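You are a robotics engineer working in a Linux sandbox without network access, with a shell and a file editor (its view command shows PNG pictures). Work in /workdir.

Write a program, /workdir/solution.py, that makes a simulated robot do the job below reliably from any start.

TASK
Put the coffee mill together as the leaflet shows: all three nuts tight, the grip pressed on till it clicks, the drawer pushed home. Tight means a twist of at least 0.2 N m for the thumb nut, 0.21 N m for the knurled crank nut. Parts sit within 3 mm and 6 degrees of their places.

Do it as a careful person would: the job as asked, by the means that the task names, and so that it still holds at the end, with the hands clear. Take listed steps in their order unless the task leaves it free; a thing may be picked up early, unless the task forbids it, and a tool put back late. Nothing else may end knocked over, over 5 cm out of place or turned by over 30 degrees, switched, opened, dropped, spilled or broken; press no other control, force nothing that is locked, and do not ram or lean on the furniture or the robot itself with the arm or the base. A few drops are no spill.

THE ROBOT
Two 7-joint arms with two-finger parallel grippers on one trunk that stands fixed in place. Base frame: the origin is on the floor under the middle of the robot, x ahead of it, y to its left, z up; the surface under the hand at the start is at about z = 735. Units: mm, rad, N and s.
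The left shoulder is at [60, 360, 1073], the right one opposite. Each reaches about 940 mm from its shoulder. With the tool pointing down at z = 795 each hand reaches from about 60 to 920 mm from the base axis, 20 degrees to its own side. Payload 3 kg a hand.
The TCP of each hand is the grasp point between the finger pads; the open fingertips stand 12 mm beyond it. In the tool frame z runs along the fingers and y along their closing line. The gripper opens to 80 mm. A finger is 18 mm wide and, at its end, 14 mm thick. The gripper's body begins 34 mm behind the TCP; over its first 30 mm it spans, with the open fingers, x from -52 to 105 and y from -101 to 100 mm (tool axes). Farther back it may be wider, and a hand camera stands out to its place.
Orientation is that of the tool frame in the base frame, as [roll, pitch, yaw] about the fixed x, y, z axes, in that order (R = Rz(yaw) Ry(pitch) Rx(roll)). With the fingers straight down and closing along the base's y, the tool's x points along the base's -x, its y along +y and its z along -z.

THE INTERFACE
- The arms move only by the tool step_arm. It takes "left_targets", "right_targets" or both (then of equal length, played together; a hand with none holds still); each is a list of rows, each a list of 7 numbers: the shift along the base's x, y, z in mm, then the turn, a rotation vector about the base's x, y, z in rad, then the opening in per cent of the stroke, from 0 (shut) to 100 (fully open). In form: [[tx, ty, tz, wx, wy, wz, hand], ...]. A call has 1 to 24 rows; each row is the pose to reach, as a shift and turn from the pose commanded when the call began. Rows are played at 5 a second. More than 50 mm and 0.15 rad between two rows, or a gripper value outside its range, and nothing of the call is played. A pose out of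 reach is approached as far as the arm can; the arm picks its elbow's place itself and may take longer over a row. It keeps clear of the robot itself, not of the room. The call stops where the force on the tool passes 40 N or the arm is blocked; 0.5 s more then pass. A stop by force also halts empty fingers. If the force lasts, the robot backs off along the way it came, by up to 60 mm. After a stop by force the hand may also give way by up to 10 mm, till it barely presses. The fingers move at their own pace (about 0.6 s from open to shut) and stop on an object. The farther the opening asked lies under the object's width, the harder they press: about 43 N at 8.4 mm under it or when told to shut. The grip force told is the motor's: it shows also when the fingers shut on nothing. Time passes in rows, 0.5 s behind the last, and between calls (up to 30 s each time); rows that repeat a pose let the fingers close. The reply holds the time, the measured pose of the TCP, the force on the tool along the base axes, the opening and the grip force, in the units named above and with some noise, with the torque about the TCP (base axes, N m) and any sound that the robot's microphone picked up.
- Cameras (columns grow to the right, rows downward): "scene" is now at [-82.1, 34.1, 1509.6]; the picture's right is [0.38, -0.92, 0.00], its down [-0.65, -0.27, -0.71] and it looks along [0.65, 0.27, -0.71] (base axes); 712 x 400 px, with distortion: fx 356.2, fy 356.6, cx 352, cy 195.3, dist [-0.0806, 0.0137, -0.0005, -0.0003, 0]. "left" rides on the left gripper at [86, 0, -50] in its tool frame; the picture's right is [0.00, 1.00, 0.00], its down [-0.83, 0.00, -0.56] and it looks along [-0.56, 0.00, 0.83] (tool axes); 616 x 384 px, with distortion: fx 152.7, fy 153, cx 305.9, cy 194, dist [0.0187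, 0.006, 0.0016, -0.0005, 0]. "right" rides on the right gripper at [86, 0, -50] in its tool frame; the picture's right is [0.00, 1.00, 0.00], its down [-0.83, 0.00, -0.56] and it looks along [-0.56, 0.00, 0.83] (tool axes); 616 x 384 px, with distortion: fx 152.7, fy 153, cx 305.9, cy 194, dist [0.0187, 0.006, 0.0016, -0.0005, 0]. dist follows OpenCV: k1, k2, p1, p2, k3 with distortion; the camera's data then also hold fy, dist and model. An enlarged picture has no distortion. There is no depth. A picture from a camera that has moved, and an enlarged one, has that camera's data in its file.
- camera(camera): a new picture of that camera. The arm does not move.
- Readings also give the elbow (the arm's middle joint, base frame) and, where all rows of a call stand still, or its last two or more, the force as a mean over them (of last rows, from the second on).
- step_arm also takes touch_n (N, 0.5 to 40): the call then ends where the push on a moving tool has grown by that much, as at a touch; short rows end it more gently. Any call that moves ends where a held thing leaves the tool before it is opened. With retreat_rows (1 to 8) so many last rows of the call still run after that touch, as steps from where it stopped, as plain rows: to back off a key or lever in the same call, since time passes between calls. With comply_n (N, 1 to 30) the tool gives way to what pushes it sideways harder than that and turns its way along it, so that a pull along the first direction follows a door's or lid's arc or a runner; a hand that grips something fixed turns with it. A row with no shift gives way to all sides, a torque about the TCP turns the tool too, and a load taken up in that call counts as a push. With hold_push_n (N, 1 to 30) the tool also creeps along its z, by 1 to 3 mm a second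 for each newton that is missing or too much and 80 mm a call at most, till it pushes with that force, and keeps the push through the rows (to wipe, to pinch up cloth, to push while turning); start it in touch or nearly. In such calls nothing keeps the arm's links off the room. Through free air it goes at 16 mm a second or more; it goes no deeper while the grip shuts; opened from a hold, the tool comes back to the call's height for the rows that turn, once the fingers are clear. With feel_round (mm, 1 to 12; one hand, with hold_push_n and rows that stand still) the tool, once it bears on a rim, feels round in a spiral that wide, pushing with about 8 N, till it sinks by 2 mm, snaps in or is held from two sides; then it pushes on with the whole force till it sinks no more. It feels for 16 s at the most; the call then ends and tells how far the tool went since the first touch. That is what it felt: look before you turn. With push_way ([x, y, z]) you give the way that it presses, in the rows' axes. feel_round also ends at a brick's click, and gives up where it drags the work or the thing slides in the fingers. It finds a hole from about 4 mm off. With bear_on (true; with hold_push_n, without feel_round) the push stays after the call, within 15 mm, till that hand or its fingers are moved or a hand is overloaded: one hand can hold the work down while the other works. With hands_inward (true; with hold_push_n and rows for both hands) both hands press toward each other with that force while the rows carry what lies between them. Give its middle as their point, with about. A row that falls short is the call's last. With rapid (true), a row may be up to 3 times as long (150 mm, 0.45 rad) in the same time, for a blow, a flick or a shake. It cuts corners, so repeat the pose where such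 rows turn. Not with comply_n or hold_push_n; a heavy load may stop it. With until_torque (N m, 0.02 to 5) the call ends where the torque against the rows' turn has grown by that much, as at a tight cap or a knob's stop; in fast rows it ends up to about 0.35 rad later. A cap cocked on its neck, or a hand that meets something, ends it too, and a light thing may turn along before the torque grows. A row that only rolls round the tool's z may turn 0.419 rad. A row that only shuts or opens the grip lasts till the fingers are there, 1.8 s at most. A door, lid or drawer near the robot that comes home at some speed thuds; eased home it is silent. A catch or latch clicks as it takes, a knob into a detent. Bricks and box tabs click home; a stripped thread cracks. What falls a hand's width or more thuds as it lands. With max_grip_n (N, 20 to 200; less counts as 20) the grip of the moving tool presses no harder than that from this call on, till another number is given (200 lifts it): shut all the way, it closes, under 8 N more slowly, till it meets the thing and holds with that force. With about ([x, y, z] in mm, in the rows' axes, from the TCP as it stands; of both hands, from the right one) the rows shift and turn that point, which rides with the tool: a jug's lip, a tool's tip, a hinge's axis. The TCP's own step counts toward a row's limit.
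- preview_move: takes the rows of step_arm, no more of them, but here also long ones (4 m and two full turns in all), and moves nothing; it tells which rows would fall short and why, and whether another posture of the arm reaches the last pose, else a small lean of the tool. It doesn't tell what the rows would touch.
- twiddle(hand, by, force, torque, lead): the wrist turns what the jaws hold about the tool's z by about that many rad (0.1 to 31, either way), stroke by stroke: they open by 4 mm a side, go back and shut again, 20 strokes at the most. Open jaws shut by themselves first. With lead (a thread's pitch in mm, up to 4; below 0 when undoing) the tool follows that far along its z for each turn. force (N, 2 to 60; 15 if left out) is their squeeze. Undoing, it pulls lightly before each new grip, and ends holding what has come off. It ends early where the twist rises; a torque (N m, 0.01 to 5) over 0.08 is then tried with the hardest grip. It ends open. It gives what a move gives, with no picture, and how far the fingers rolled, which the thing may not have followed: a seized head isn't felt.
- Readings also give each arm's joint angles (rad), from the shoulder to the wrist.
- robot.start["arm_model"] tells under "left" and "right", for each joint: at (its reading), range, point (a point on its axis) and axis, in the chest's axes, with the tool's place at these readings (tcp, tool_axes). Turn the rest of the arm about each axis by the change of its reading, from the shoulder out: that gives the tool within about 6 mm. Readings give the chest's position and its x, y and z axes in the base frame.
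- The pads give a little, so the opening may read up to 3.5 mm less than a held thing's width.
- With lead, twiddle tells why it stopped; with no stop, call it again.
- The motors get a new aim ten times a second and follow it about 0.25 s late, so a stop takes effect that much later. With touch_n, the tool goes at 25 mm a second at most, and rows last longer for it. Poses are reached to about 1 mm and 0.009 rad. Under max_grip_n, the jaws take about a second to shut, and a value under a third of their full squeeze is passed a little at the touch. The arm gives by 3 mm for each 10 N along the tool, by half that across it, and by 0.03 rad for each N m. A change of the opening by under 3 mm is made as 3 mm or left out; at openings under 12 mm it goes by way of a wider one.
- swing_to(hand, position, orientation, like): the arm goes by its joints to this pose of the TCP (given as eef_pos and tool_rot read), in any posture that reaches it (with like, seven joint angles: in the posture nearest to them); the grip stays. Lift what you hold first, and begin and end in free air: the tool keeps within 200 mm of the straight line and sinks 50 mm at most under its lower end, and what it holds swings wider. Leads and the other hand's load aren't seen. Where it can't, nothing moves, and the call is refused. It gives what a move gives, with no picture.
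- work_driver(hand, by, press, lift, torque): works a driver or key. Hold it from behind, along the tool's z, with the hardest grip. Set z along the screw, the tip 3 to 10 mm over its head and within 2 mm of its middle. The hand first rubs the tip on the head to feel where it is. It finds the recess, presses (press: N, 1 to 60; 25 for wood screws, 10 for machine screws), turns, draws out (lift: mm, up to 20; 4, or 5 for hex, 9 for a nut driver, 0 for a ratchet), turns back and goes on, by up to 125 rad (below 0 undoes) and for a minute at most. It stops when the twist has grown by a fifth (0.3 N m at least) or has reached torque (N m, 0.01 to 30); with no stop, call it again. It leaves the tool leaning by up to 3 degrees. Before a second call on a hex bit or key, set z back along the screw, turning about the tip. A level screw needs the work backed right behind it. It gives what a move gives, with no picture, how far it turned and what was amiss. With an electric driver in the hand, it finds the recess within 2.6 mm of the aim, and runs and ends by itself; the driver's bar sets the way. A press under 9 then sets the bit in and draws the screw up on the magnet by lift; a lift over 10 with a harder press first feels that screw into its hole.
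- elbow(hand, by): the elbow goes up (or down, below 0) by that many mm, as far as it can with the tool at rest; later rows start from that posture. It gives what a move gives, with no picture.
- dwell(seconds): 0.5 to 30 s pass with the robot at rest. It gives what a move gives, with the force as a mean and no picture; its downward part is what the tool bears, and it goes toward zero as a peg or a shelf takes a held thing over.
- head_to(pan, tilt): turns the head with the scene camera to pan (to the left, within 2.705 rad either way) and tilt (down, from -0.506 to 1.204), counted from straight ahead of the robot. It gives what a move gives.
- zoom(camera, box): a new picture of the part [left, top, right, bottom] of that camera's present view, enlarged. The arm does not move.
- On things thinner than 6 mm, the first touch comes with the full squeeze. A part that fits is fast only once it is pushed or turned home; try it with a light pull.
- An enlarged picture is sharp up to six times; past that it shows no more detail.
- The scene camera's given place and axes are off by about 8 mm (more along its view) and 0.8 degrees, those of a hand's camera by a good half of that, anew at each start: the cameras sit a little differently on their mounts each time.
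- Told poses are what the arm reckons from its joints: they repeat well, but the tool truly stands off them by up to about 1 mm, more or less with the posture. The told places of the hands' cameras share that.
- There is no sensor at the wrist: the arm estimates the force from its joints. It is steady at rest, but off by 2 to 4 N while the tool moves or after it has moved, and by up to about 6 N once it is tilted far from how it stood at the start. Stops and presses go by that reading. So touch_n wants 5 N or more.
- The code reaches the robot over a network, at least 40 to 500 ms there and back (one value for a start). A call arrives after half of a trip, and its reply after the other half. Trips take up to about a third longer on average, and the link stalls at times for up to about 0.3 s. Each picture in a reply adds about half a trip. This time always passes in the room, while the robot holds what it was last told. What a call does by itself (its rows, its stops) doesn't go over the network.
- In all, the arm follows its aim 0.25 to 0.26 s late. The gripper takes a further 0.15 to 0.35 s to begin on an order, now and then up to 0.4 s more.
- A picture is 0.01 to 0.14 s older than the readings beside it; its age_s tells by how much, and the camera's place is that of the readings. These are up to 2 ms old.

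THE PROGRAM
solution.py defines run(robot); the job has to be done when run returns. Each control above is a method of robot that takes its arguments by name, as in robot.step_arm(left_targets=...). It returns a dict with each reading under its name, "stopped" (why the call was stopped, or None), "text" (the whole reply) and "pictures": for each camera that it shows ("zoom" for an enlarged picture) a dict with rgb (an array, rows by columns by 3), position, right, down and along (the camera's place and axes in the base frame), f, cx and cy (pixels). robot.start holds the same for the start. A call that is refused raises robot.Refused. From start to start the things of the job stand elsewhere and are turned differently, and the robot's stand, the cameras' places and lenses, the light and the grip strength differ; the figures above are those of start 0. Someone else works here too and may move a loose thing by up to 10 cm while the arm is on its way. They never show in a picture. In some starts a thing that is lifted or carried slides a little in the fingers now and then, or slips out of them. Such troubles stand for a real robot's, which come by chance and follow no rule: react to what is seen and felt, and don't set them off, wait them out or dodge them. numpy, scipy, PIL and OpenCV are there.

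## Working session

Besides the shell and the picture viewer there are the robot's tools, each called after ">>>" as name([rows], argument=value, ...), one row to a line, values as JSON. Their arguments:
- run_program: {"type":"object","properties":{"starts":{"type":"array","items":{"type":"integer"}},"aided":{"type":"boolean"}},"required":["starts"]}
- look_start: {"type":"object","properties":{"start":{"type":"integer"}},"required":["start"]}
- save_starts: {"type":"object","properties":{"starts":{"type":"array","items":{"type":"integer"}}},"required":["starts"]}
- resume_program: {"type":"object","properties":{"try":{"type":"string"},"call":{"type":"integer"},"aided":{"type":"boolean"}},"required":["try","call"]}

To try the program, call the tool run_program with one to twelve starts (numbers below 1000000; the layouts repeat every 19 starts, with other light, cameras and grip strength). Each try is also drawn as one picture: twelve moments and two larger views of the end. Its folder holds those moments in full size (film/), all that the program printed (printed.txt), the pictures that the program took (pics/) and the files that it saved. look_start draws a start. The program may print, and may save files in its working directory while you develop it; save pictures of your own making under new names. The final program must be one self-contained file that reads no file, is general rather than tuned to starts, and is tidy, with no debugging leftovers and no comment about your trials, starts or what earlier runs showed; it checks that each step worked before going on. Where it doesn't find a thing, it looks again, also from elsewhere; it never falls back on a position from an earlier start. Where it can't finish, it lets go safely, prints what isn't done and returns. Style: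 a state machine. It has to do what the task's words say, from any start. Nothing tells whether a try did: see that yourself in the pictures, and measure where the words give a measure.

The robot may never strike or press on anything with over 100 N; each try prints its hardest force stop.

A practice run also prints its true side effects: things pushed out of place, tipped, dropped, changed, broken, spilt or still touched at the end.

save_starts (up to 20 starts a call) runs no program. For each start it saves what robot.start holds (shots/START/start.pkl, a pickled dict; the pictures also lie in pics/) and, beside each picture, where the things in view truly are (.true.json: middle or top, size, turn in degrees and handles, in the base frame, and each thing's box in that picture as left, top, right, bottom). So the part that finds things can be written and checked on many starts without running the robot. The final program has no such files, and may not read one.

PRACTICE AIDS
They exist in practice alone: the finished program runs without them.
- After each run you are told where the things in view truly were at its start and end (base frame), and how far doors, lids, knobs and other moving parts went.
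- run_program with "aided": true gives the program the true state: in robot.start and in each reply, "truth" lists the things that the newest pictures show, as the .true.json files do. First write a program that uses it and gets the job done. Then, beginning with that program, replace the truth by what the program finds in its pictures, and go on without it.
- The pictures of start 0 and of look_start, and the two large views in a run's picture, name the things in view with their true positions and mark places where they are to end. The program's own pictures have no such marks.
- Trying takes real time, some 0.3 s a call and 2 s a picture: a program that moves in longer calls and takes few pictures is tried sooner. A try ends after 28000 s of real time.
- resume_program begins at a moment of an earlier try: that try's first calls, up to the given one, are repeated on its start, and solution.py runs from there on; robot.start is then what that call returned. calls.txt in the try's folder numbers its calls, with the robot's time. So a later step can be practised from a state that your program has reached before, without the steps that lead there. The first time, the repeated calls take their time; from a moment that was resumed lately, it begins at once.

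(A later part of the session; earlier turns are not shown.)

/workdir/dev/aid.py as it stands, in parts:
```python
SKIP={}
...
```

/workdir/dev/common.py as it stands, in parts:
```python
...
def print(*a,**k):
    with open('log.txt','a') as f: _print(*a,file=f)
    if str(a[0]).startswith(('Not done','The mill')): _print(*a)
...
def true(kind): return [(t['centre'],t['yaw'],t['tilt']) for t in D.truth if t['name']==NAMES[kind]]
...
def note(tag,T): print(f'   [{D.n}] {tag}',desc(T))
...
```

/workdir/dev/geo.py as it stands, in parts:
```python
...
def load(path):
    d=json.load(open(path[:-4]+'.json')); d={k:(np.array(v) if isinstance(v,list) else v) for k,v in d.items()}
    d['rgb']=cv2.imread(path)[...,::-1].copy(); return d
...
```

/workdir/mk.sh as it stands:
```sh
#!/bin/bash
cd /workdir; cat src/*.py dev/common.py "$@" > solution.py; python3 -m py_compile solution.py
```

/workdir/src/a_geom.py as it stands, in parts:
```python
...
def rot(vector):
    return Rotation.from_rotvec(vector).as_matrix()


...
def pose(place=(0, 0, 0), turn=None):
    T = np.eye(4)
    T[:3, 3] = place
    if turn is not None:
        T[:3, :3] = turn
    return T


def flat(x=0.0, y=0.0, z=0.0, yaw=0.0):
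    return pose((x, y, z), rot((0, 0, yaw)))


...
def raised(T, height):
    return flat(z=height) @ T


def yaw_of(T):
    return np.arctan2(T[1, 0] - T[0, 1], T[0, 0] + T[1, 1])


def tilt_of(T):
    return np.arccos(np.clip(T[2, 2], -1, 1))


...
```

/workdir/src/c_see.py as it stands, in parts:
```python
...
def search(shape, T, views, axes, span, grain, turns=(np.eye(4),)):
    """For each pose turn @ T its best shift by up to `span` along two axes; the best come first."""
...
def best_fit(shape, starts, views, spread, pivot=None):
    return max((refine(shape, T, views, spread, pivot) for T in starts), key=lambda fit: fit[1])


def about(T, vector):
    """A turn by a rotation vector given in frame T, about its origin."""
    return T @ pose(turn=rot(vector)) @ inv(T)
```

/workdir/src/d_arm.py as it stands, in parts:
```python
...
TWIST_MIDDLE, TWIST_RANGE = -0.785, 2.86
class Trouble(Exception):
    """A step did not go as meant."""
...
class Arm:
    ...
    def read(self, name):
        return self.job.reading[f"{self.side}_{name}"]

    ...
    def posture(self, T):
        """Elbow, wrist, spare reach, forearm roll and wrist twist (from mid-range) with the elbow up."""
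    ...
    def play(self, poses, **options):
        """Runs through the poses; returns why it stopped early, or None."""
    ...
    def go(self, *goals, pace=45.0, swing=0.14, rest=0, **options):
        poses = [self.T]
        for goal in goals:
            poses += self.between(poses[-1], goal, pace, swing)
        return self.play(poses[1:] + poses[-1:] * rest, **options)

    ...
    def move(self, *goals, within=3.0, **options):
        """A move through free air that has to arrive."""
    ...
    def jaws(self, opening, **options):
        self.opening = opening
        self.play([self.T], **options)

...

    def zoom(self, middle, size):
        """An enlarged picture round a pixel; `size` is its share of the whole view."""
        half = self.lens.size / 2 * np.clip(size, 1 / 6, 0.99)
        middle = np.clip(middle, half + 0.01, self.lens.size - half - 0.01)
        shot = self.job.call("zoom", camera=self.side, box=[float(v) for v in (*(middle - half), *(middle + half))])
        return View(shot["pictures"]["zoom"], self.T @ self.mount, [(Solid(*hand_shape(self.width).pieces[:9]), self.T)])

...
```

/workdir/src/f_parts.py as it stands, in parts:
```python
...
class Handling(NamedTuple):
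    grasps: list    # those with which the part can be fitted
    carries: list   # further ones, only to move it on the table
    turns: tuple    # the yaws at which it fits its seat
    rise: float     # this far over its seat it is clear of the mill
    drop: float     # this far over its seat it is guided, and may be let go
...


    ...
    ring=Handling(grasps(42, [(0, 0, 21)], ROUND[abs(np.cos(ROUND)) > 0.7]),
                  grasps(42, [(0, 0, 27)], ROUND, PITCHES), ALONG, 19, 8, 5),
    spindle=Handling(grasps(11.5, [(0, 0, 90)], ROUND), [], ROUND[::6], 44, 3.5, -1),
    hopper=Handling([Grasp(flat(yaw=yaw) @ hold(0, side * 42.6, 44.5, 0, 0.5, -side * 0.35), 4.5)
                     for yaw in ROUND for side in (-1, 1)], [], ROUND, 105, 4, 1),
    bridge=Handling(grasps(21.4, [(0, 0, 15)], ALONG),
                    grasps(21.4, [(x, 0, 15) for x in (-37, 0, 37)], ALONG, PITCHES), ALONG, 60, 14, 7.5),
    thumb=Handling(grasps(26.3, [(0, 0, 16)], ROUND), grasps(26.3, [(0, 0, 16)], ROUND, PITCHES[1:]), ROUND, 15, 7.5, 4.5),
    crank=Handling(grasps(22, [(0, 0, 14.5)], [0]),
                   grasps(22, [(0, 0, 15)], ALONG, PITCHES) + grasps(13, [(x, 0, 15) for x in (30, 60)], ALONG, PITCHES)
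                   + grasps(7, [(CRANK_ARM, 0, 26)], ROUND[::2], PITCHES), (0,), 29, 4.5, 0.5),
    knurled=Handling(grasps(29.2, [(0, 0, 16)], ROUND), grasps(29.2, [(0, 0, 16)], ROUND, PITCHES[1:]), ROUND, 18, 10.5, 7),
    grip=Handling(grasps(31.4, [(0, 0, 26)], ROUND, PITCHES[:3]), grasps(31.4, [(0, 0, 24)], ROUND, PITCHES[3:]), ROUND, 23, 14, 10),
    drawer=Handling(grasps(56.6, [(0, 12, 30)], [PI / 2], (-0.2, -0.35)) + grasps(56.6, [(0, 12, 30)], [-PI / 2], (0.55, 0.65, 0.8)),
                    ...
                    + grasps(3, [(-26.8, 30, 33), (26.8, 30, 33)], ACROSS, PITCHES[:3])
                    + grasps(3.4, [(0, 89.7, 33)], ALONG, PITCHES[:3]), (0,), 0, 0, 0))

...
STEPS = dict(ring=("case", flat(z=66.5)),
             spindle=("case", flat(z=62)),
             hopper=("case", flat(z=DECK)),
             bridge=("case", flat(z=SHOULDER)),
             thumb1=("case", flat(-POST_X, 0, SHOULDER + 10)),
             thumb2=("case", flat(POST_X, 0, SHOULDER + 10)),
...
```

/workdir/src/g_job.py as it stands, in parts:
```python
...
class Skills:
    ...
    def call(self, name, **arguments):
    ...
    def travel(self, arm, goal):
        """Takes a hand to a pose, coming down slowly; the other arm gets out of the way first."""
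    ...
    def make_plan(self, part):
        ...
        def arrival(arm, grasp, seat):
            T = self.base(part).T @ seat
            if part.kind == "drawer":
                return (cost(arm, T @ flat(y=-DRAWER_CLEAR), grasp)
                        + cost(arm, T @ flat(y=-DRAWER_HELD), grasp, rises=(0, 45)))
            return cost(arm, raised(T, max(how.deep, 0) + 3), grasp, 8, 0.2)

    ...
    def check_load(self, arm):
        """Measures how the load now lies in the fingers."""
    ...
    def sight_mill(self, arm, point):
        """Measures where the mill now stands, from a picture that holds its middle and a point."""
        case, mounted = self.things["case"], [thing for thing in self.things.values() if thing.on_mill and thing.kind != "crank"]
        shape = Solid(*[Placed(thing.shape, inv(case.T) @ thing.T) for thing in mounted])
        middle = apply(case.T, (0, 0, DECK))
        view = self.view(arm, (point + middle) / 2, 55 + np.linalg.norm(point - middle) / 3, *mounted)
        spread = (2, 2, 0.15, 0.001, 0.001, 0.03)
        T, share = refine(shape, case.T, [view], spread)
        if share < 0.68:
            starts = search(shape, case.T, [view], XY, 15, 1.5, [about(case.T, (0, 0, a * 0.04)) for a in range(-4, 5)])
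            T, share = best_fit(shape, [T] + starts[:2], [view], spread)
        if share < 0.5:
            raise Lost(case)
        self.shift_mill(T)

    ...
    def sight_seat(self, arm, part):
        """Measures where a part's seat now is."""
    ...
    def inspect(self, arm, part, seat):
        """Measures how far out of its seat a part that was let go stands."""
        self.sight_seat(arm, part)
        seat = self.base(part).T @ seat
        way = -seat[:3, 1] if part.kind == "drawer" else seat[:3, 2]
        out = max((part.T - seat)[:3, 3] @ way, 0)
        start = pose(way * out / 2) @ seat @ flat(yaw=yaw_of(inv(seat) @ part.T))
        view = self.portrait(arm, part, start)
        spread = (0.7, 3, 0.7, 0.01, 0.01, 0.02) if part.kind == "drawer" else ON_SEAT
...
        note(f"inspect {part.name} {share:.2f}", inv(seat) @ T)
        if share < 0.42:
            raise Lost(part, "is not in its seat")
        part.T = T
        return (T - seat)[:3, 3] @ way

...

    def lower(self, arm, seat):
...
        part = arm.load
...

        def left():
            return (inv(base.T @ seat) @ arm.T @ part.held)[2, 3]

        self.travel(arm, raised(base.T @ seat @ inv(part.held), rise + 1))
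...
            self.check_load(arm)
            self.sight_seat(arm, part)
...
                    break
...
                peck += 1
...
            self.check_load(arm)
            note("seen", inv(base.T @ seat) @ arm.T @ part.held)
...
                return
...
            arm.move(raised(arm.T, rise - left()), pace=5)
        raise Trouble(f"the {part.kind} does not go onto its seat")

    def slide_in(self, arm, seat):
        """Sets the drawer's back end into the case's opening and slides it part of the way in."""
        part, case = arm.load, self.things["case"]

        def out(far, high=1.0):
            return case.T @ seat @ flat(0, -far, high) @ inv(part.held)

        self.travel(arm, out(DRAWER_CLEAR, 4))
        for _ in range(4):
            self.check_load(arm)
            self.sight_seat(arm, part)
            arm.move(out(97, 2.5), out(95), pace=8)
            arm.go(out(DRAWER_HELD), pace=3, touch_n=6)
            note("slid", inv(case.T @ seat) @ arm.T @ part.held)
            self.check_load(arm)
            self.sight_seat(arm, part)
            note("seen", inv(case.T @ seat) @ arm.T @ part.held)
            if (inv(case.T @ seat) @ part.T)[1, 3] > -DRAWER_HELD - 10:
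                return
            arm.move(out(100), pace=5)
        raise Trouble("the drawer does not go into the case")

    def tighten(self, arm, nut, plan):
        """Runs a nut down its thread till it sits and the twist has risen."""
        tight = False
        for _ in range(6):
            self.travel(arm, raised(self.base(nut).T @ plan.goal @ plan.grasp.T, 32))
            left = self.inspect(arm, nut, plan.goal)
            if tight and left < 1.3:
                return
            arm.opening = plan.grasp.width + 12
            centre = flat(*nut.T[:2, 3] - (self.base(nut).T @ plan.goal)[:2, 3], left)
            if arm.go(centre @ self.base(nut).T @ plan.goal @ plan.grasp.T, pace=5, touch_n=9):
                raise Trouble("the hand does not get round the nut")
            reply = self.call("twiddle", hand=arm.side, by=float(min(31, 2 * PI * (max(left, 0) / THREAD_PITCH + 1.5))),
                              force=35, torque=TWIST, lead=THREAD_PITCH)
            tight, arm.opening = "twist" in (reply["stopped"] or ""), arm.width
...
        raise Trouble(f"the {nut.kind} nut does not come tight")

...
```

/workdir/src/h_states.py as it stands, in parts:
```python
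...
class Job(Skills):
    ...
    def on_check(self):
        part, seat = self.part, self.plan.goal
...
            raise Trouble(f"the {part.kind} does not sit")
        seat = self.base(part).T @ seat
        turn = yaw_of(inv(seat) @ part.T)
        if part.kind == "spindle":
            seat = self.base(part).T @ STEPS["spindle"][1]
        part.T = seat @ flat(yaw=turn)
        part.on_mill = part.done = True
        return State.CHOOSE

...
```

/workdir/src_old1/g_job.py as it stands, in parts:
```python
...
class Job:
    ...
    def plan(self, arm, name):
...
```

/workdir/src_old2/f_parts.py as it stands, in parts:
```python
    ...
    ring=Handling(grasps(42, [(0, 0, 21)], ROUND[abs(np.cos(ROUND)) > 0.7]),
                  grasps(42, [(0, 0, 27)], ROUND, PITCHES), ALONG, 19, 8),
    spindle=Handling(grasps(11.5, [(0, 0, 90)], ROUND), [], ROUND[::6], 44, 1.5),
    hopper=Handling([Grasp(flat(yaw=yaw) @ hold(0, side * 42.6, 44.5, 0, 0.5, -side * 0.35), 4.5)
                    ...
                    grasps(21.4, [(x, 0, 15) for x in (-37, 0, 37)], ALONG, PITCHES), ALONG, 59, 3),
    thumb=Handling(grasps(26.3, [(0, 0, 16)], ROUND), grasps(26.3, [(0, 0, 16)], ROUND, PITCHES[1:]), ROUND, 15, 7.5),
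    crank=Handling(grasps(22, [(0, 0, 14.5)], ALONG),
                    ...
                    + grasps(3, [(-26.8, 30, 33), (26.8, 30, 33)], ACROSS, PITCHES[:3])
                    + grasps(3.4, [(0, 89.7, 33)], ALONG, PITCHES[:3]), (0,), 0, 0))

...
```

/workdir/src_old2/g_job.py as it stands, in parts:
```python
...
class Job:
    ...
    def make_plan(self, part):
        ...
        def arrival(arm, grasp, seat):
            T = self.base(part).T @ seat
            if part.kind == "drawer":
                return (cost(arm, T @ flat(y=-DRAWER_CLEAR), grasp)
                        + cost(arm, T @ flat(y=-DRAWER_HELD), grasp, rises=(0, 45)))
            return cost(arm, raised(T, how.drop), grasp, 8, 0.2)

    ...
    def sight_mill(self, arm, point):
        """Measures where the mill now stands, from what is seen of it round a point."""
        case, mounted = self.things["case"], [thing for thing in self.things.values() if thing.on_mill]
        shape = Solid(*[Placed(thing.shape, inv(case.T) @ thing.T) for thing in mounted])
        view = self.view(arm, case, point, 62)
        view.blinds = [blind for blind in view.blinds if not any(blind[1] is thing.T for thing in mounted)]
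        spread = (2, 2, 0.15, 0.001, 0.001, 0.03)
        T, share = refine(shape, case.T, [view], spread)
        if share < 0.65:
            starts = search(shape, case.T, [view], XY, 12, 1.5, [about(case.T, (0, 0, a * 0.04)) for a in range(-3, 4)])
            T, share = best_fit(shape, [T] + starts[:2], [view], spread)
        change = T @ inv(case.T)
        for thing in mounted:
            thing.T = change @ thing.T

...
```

```bash
cd /workdir
python3 - <<'E'
def sub(f,a,b):
    s=open(f).read(); assert s.count(a)==1,(f,a,s.count(a)); open(f,'w').write(s.replace(a,b))
def cut(f,a,b,new):
    s=open(f).read(); i=s.index(a); k=s.index(b,i); open(f,'w').write(s[:i]+new+s[k:])
sub('src/f_parts.py','''    drop: float     # this far over its seat it is guided, and may be let go
''','''    drop: float     # this far over its seat it is guided, and may be let go
    deep: float     # the hand takes it down to this far over its seat
''')
for a,b in(('ALONG, 19, 8)','ALONG, 19, 8, 5)'),('44, 1.5)','44, 3.5, -1)'),('105, 4)','105, 4, 1)'),('60, 12)','60, 14, 7.5)'),('15, 7.5)','15, 7.5, 4.5)'),('29, 4.5)','29, 4.5, 0.5)'),('18, 10)','18, 10.5, 7)'),('23, 14)','23, 14, 10)'),('(0,), 0, 0))','(0,), 0, 0, 0))')):
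    sub('src/f_parts.py',a,b)
sub('src/g_job.py','raised(T, how.drop), grasp, 8, 0.2)','raised(T, max(how.deep, 0) + 3), grasp, 8, 0.2)')
cut('src/g_job.py','    def lower(self','    def slide_in','''    def lower(self, arm, seat):
        """Lowers the load onto its seat; where it catches, it is lifted and tried again along a fine spiral."""
        part = arm.load
        base, how, rise = self.base(part), part.handling, part.handling.rise

        def left():
            return (inv(base.T @ seat) @ arm.T @ part.held)[2, 3]

        self.travel(arm, raised(base.T @ seat @ inv(part.held), rise + 1))
        for pecks in (12, 20, 30):
            self.check_load(arm)
            self.sight_seat(arm, part)
            aim = centre = base.T @ seat @ inv(part.held)
            arm.move(raised(aim, rise), pace=8)
            peck, caught = 0, np.inf
            while peck < pecks:
                arm.go(raised(aim, how.deep), pace=1.6, touch_n=9 if peck % 2 else 6)
                note(f"down {peck}", inv(base.T @ seat) @ arm.T @ part.held)
                if left() < how.drop:
                    break
                if left() < caught - 3:
                    peck, caught, centre = 0, left(), aim
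                peck += 1
                aim = flat(*0.32 * peck ** 0.5 * rot((0, 0, 2.4 * peck))[0, :2]) @ centre
                arm.go(raised(aim, left() + 2.5))
            self.check_load(arm)
            note("seen", inv(base.T @ seat) @ arm.T @ part.held)
            if left() < how.drop and tilt_of(part.T) < 0.08:
                return
            rise = min(how.rise, left() + 8)
            arm.move(raised(arm.T, rise - left()), pace=5)
        raise Trouble(f"the {part.kind} does not go onto its seat")

''')
sub('src/g_job.py','''            tight, arm.opening = "twist" in (reply["stopped"] or ""), arm.width
            arm.move(raised(arm.T, 25), pace=12)
''','''            tight, arm.opening = "twist" in (reply["stopped"] or ""), arm.width
            arm.unwind()
            arm.go(raised(arm.T, 25), pace=12)
''')
sub('src/d_arm.py','''    def zoom(self,''','''    def unwind(self):
        """Rolls the open hand about its own axis to the middle part of the wrist's range."""
        twist = self.read("joint angles")[6] - TWIST_MIDDLE
        excess = twist - np.clip(twist, -1.5, 1.5)
        self.play([flat(*self.T[:3, 3], -self.sign * excess * s) @ pose(turn=self.T[:3, :3]) for s in np.linspace(0.1, 1, 10)])

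    def zoom(self,''')
sub('src/g_job.py','[thing for thing in self.things.values() if thing.on_mill]\n        shape','[thing for thing in self.things.values() if thing.on_mill and thing.kind != "crank"]\n        shape')
sub('src/g_job.py','''        T, share = best_fit(part.shape, search(part.shape, start, [view], (way, 0 * way), out / 2 + 4, 1), [view], spread)
''','''        droops = [about(start, (0, a, 0)) for a in np.arange(0, 0.17 if part.kind == "crank" else 0.01, 0.02)]
        starts = search(part.shape, start, [view], (way, 0 * way), out / 2 + 4, 1, droops)
        T, share = best_fit(part.shape, starts[:2], [view], spread)
''')
sub('src/h_states.py','''        if self.inspect(self.plan.arm, part, seat) > 2 or tilt_of(part.T) > 0.09:
            raise Trouble(f"the {part.kind} does not sit")
        seat = self.base(part).T @ seat
        turn = yaw_of(inv(seat) @ part.T)
        if part.kind == "spindle":
            seat = self.base(part).T @ STEPS["spindle"][1]
        part.T = seat @ flat(yaw=turn)
''','''        out, lean = (4, 0.18) if part.kind == "crank" else (2.2, 0.09)
        if self.inspect(self.plan.arm, part, seat) > out or tilt_of(part.T) > lean:
            raise Trouble(f"the {part.kind} does not sit")
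        seat = self.base(part).T @ seat
        turn = yaw_of(inv(seat) @ part.T)
        if part.kind == "spindle":
            seat = self.base(part).T @ STEPS["spindle"][1]
        part.T = seat @ flat(yaw=turn)
''')
E
python3 - <<'E'
import pickle
st=pickle.load(open('/workdir/shots/0/start.pkl','rb')); print([k for k in st]); print(st['arm_model']['right']['axis'][6],st['arm_model']['left']['axis'][6])
E
cat > dev/e15.py <<'E'
_tighten=Job.tighten
def tighten(j,a,nut,plan):
    _tighten(j,a,nut,plan)
    if nut.name!='thumb1':
        G=j.base(nut).T@plan.goal@plan.grasp.T
        a.opening=40; a.go(G,pace=5,touch_n=9); a.jaws(0); M0=a.read('wrist_torque')[2]; T0=a.T
        for k in range(12):
            j.call('step_arm',**{a.side+'_targets':[[0,0,0,0,0,-.025,0]]*3})
            j.call('zoom',camera=a.side,box=[150,100,466,297])
            print('   TORQUE',k,f'{np.degrees(yaw_of(a.T@inv(T0))):.1f}',f"{a.read('wrist_torque')[2]-M0:.2f}",[t[1] for t in true(nut.kind)],true('case'),true('crank')[0][1:] if true('crank') else '')
            if abs(a.read('wrist_torque')[2]-M0)>.3: break
        a.jaws(40); a.move(raised(G,32),pace=12)
Job.tighten=tighten
_unw=Arm.unwind
def unwind(a):
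    print('   Q',a.read('joint angles'),a.read('elbow'),a.posture(a.T)[0].round(),a.posture(a.T)[4].round(2)); _unw(a); print('   Q',a.read('joint angles'),true('crank'),true('spindle'),true('case'))
Arm.unwind=unwind
SKIP.update({1:('hopper','thumb1','thumb2'),17:('hopper','thumb1','thumb2'),2:tuple(STEPS)[:-1],6:tuple(STEPS)[:-1]})
E
./mk.sh dev/aid.py dev/e15.py
```

```text
['stopped', 'text', 't', 'left_eef_pos', 'left_tool_rot', 'left_wrist_force', 'left_wrist_torque', 'left_grip_width', 'left_grip_force', 'left_joint angles', 'left_elbow', 'right_eef_pos', 'right_tool_rot', 'right_wrist_force', 'right_wrist_torque', 'right_grip_width', 'right_grip_force', 'right_joint angles', 'right_elbow', 'chest position', 'chest axes', 'head pan, tilt', 'pictures', 'arm_model']
[0.0006, -0.0004, -1.0] [0.0005, 0.0002, 1.0]
```

```bash
cd /workdir && ls && wc -l src/*.py dev/*.py && cat dev/e15.py dev/aid.py dev/common.py
```

```text
__pycache__
dev
log.sh
mk.sh
mont.py
pics
runs
shots
solution.py
src
src_old1
src_old2
start0
   209 src/a_geom.py
    75 src/b_parts.py
   164 src/c_see.py
   107 src/c_zfind.py
   159 src/d_arm.py
    55 src/e_plan.py
    72 src/f_parts.py
   372 src/g_job.py
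   109 src/h_states.py
    31 dev/aid.py
    24 dev/base.py
    39 dev/bundle.py
    93 dev/common.py
    25 dev/e1.py
    24 dev/e10.py
    52 dev/e11.py
    17 dev/e12.py
    53 dev/e13.py
    32 dev/e14.py
    18 dev/e15.py
    40 dev/e2.py
    39 dev/e3.py
    36 dev/e4.py
    13 dev/e5.py
    18 dev/e6.py
    18 dev/e7.py
    18 dev/e8.py
    18 dev/e9.py
   107 dev/eng.py
    80 dev/fitdims.py
    16 dev/geo.py
    10 dev/grid.py
    55 dev/lib0.py
    47 dev/meas.py
    20 dev/s1.py
    11 dev/t_case.py
     8 dev/t_case2.py
    20 dev/t_case3.py
    26 dev/t_crank.py
    16 dev/t_drawer.py
    27 dev/t_find.py
    14 dev/t_plan.py
    21 dev/t_plan2.py
    16 dev/t_plan3.py
    32 dev/tri.py
  2456 total
_tighten=Job.tighten
def tighten(j,a,nut,plan):
    _tighten(j,a,nut,plan)
    if nut.name!='thumb1':
        G=j.base(nut).T@plan.goal@plan.grasp.T
        a.opening=40; a.go(G,pace=5,touch_n=9); a.jaws(0); M0=a.read('wrist_torque')[2]; T0=a.T
        for k in range(12):
            j.call('step_arm',**{a.side+'_targets':[[0,0,0,0,0,-.025,0]]*3})
            j.call('zoom',camera=a.side,box=[150,100,466,297])
            print('   TORQUE',k,f'{np.degrees(yaw_of(a.T@inv(T0))):.1f}',f"{a.read('wrist_torque')[2]-M0:.2f}",[t[1] for t in true(nut.kind)],true('case'),true('crank')[0][1:] if true('crank') else '')
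            if abs(a.read('wrist_torque')[2]-M0)>.3: break
        a.jaws(40); a.move(raised(G,32),pace=12)
Job.tighten=tighten
_unw=Arm.unwind
def unwind(a):
    print('   Q',a.read('joint angles'),a.read('elbow'),a.posture(a.T)[0].round(),a.posture(a.T)[4].round(2)); _unw(a); print('   Q',a.read('joint angles'),true('crank'),true('spindle'),true('case'))
Arm.unwind=unwind
SKIP.update({1:('hopper','thumb1','thumb2'),17:('hopper','thumb1','thumb2'),2:tuple(STEPS)[:-1],6:tuple(STEPS)[:-1]})
SKIP={}
def trace(name):
    f=getattr(Job,name)
    def g(s):
        if name!='on_choose': print('>>>',name,s.part and s.part.name,'t',s.reading['t'],'w',s.plan.arm and s.plan.arm.width)
        r=f(s)
        if name=='on_choose' and s.part: p=s.plan; print('>>> PLAN',s.part.name,f'{p.cost:.1f}',p.arm.side,p.direct,desc(p.grasp.T@DOWN))
        if name=='on_check' and D.truth: print('   TRUE',true(s.part.kind),'case',true('case'),'crank',true('crank'))
        return r
    setattr(Job,name,g)
def on_survey(j):
    n=which(j.robot); k=setup(j.robot,n); D.job=j
    j.table,j.things,j.top,j.scene_lens=k.table,k.things,k.top,k.scene_lens
    for a in j.arms: print('cal',a.calibrate())
    for name in SKIP.get(n,SKIP.get('all',())): j.things[name].done=True
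    return State.CHOOSE
def on_search(j):
    for th in j.missing:
        j.call('camera',camera='scene'); j.call('camera',camera=j.plan.arm.side)
        ts=[t for t in D.truth if t['name']==NAMES[th.kind] and (th.kind!='thumb' or t['centre'][2]<800)]
        print('   SEARCH',th.name,ts)
        t=min(ts,key=lambda t:np.linalg.norm(np.array(t['centre'][:2])-th.T[:2,3]))
        T=flat(*t['centre'][:2],j.table+14*(th.kind=='spindle'),np.radians(t['yaw']))@flat(-39.7*(th.kind=='crank'),-31.3*(th.kind=='drawer'))
        if th.kind=='case': j.shift_mill(T)
        elif t['tilt']>10 or t['foot_top_z'][0]>745: return State.FINISH
        else: th.T=T
    j.missing=[]
    return State.RECOVER
Job.on_survey=on_survey; Job.on_search=on_search; Job.SETBACKS=4
for n in dir(Job):
    if n.startswith('on_'): trace(n)


import pickle, os, time
np.set_printoptions(precision=2,suppress=True,linewidth=200)
_print=print
def print(*a,**k):
    with open('log.txt','a') as f: _print(*a,file=f)
    if str(a[0]).startswith(('Not done','The mill')): _print(*a)
def desc(T):
    return f'{T[:3,3].round(2)} yaw {np.degrees(yaw_of(T)):.2f} tilt {np.degrees(rotvec((flat(yaw=-yaw_of(T))@T)[:3,:3])[:2]).round(2)}'
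NAMES=dict(case='coffee mill case',ring='ring burr',spindle='burr spindle',hopper='brass mill hopper',bridge='bearing bridge',crank='mill crank',drawer='wooden mill drawer',thumb='thumb nut',knurled='knurled crank nut',grip='crank grip',block='spindle block')
class D: n=0; job=None; truth=None; pics=True; fits=[]
def overlay(view,items,name,s=1.0):
    im=cv2.resize(view.rgb[...,::-1],None,fx=s,fy=s,interpolation=cv2.INTER_CUBIC)
    for shape,T in items:
        E=view.outline(shape,T,7/view.scale(T[:3,3]))
        for u in view.project(apply(T,E[:,:3])): cv2.circle(im,(int((u[0]+.5)*s*8-4),int((u[1]+.5)*s*8-4)),6,(255,0,255),-1,cv2.LINE_AA,3)
    cv2.imwrite(f'o{D.n:03d}_{name}.jpg',im,[1,92])
_refine=refine
def refine(shape,T,views,spread,pivot=None,**k):
    T2,q=_refine(shape,T,views,spread,pivot,**k)
    kind=next((k for k,s in SHAPES.items() if s is shape),'x')
    print(f'   [{D.n}] fit {kind} {desc(T2)} share {q:.2f} | moved {desc(inv(T)@T2)}')
    if D.pics: overlay(views[-1],[(shape,T2)],kind)
    v=views[-1]; pickle.dump((kind,v.rgb,v.f,v.centre,v.T,T2,D.job.reading),open(f'f{D.n:03d}_{kind}.pkl','wb'))
    return T2,q
_call=Skills.call
def call(s,name,**k):
    D.n+=1; D.job=s
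    r=_call(s,name,**k)
    if r.get('truth'): D.truth=r['truth']
    if name not in('zoom','camera'):
        extra=[l for l in r['text'].split('\n') if not l.startswith(('t:','left_','right_','chest','head ','left joints','right joints','stops so far'))]
        if extra or r['stopped']: print("   !",D.n,name,str(extra or r["stopped"]).replace("the force on the tool changed by as much as was asked; the commanded pose now lies on the row's line, as far along as the tool got","TOUCH")[:260])
    return r
Skills.call=call
def show(a,tag=''):
    print(f'[{D.n}]',tag,'t',a.job.reading['t'],desc(a.T@DOWN),'F',a.force,'M',a.read('wrist_torque'),'w',a.width,a.read('grip_force'))
def true(kind): return [(t['centre'],t['yaw'],t['tilt']) for t in D.truth if t['name']==NAMES[kind]]
def from_truth(things):
    out={}
    for kind,name in NAMES.items():
        for i,t in enumerate([t for t in things if t['name']==name]):
            T=flat(*t['centre'][:2],t['foot_top_z'][0]-.5+8*(kind=='spindle'),np.radians(t['yaw']))@flat(-39.7*(kind=='crank'),-31.3*(kind=='drawer'))
            nm=kind+(str(i+1) if kind=='thumb' else ''); out[nm]=Thing(nm,T)
    out['block']=Thing('block',raised(out['spindle'].T,-14))
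    return out
def all_truth(n):
    import json
    best={}
    for c in('scene','left','right'):
        ts=json.load(open(f'/workdir/shots/{n%19}/pics/000_{c}.true.json'))['things']
        for t in ts: best[(t['name'],tuple(t['centre']))]=t
    return list(best.values())
def scene(j,P,rad,name):
    v=j.scene_lens; P=np.array(P,float); uv=v.project(P); h=max(30,rad*v.scale(P))
    uv=np.clip(uv,[h*1.78+1,h+1],[711-h*1.78,399-h])
    r=j.call('zoom',camera='scene',box=[float(x) for x in(uv[0]-h*1.78,uv[1]-h,uv[0]+h*1.78,uv[1]+h)])
    cv2.imwrite(f'o{D.n:03d}_{name}.jpg',r['pictures']['zoom']['rgb'][...,::-1])
def checkpoint(j,tag):
    r=j.robot; j.robot=None
    rd=j.reading; j.reading={k:v for k,v in rd.items() if k!='pictures'}
    st=dict(j.__dict__); arms=[{k:v for k,v in a.__dict__.items() if k not in('job','lens')} for a in j.arms]
    things={k:{a:b for a,b in t.__dict__.items() if a not in('shape','handling')} for k,t in j.things.items()}
    names={id(t):k for k,t in j.things.items()}
    for a in arms: a['load']=names.get(id(a['load']))
    rest={k:v for k,v in st.items() if k not in('arms','things','robot','reading','scene_lens')}
    rest={k:(('arm',v.side) if isinstance(v,Arm) else ('thing',names[id(v)]) if isinstance(v,Thing) else v) for k,v in rest.items()}
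    pickle.dump((D.n,arms,things,rest),open(f'ck{D.n:03d}.pkl','wb')); j.robot=r; j.reading=rd
    print(f'=== checkpoint {D.n} {tag}')
def restore(robot,path,start):
    st=pickle.load(open(f'/workdir/shots/{start}/start.pkl','rb'))
    now=dict(robot.start); robot.start.update({k:st[k] for k in('pictures','arm_model')})
    j=Job(robot); j.scene_lens=View(st['pictures']['scene']); D.job=j
    D.n,arms,things,rest=pickle.load(open('/workdir/runs/'+path,'rb'))
    for k,d in things.items(): j.things[k]=Thing(k,d['T']); j.things[k].__dict__.update(d)
    for a,d in zip(j.arms,arms): a.__dict__.update(d); a.load=j.things.get(d['load'])
    for k,v in rest.items():
        if isinstance(v,tuple) and len(v)==2 and isinstance(v[0],str) and v[0] in('arm','thing'): v=j.things[v[1]] if v[0]=='thing' else j.arms[v[1]=='right']
        setattr(j,k,v)
    return j
def say(r): print('   TEXT',[l for l in r['text'].split('\n') if not l.startswith(('t:','left_','right_','chest','head ','left joints','right joints','stops so far'))],{k:v for k,v in r.items() if not k.startswith(('left_','right_','chest','head','text','truth','pictures'))})

def note(tag,T): print(f'   [{D.n}] {tag}',desc(T))
def setup(robot,n):
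    j=Job(robot); D.job=j; j.table=734.5; j.things=from_truth(all_truth(n)); j.scene_lens=View(robot.start['pictures']['scene'])
    found,top=pickle.load(open(f'/workdir/dev/found{n%19}.pkl','rb')); j.top=top
    if n%19!=10: j.things['leaflet']=Thing('leaflet',found['leaflet0'])
    for t in j.things.values(): t.T[2,3]+=734.5-j.things['drawer'].T[2,3]
    return j
def which(robot):
    c=[t for t in robot.start['truth'] if t['name']==NAMES['case']][0]['centre']
    return min(range(19),key=lambda n:np.linalg.norm(from_truth(all_truth(n))['case'].T[:2,3]-c[:2]))
```

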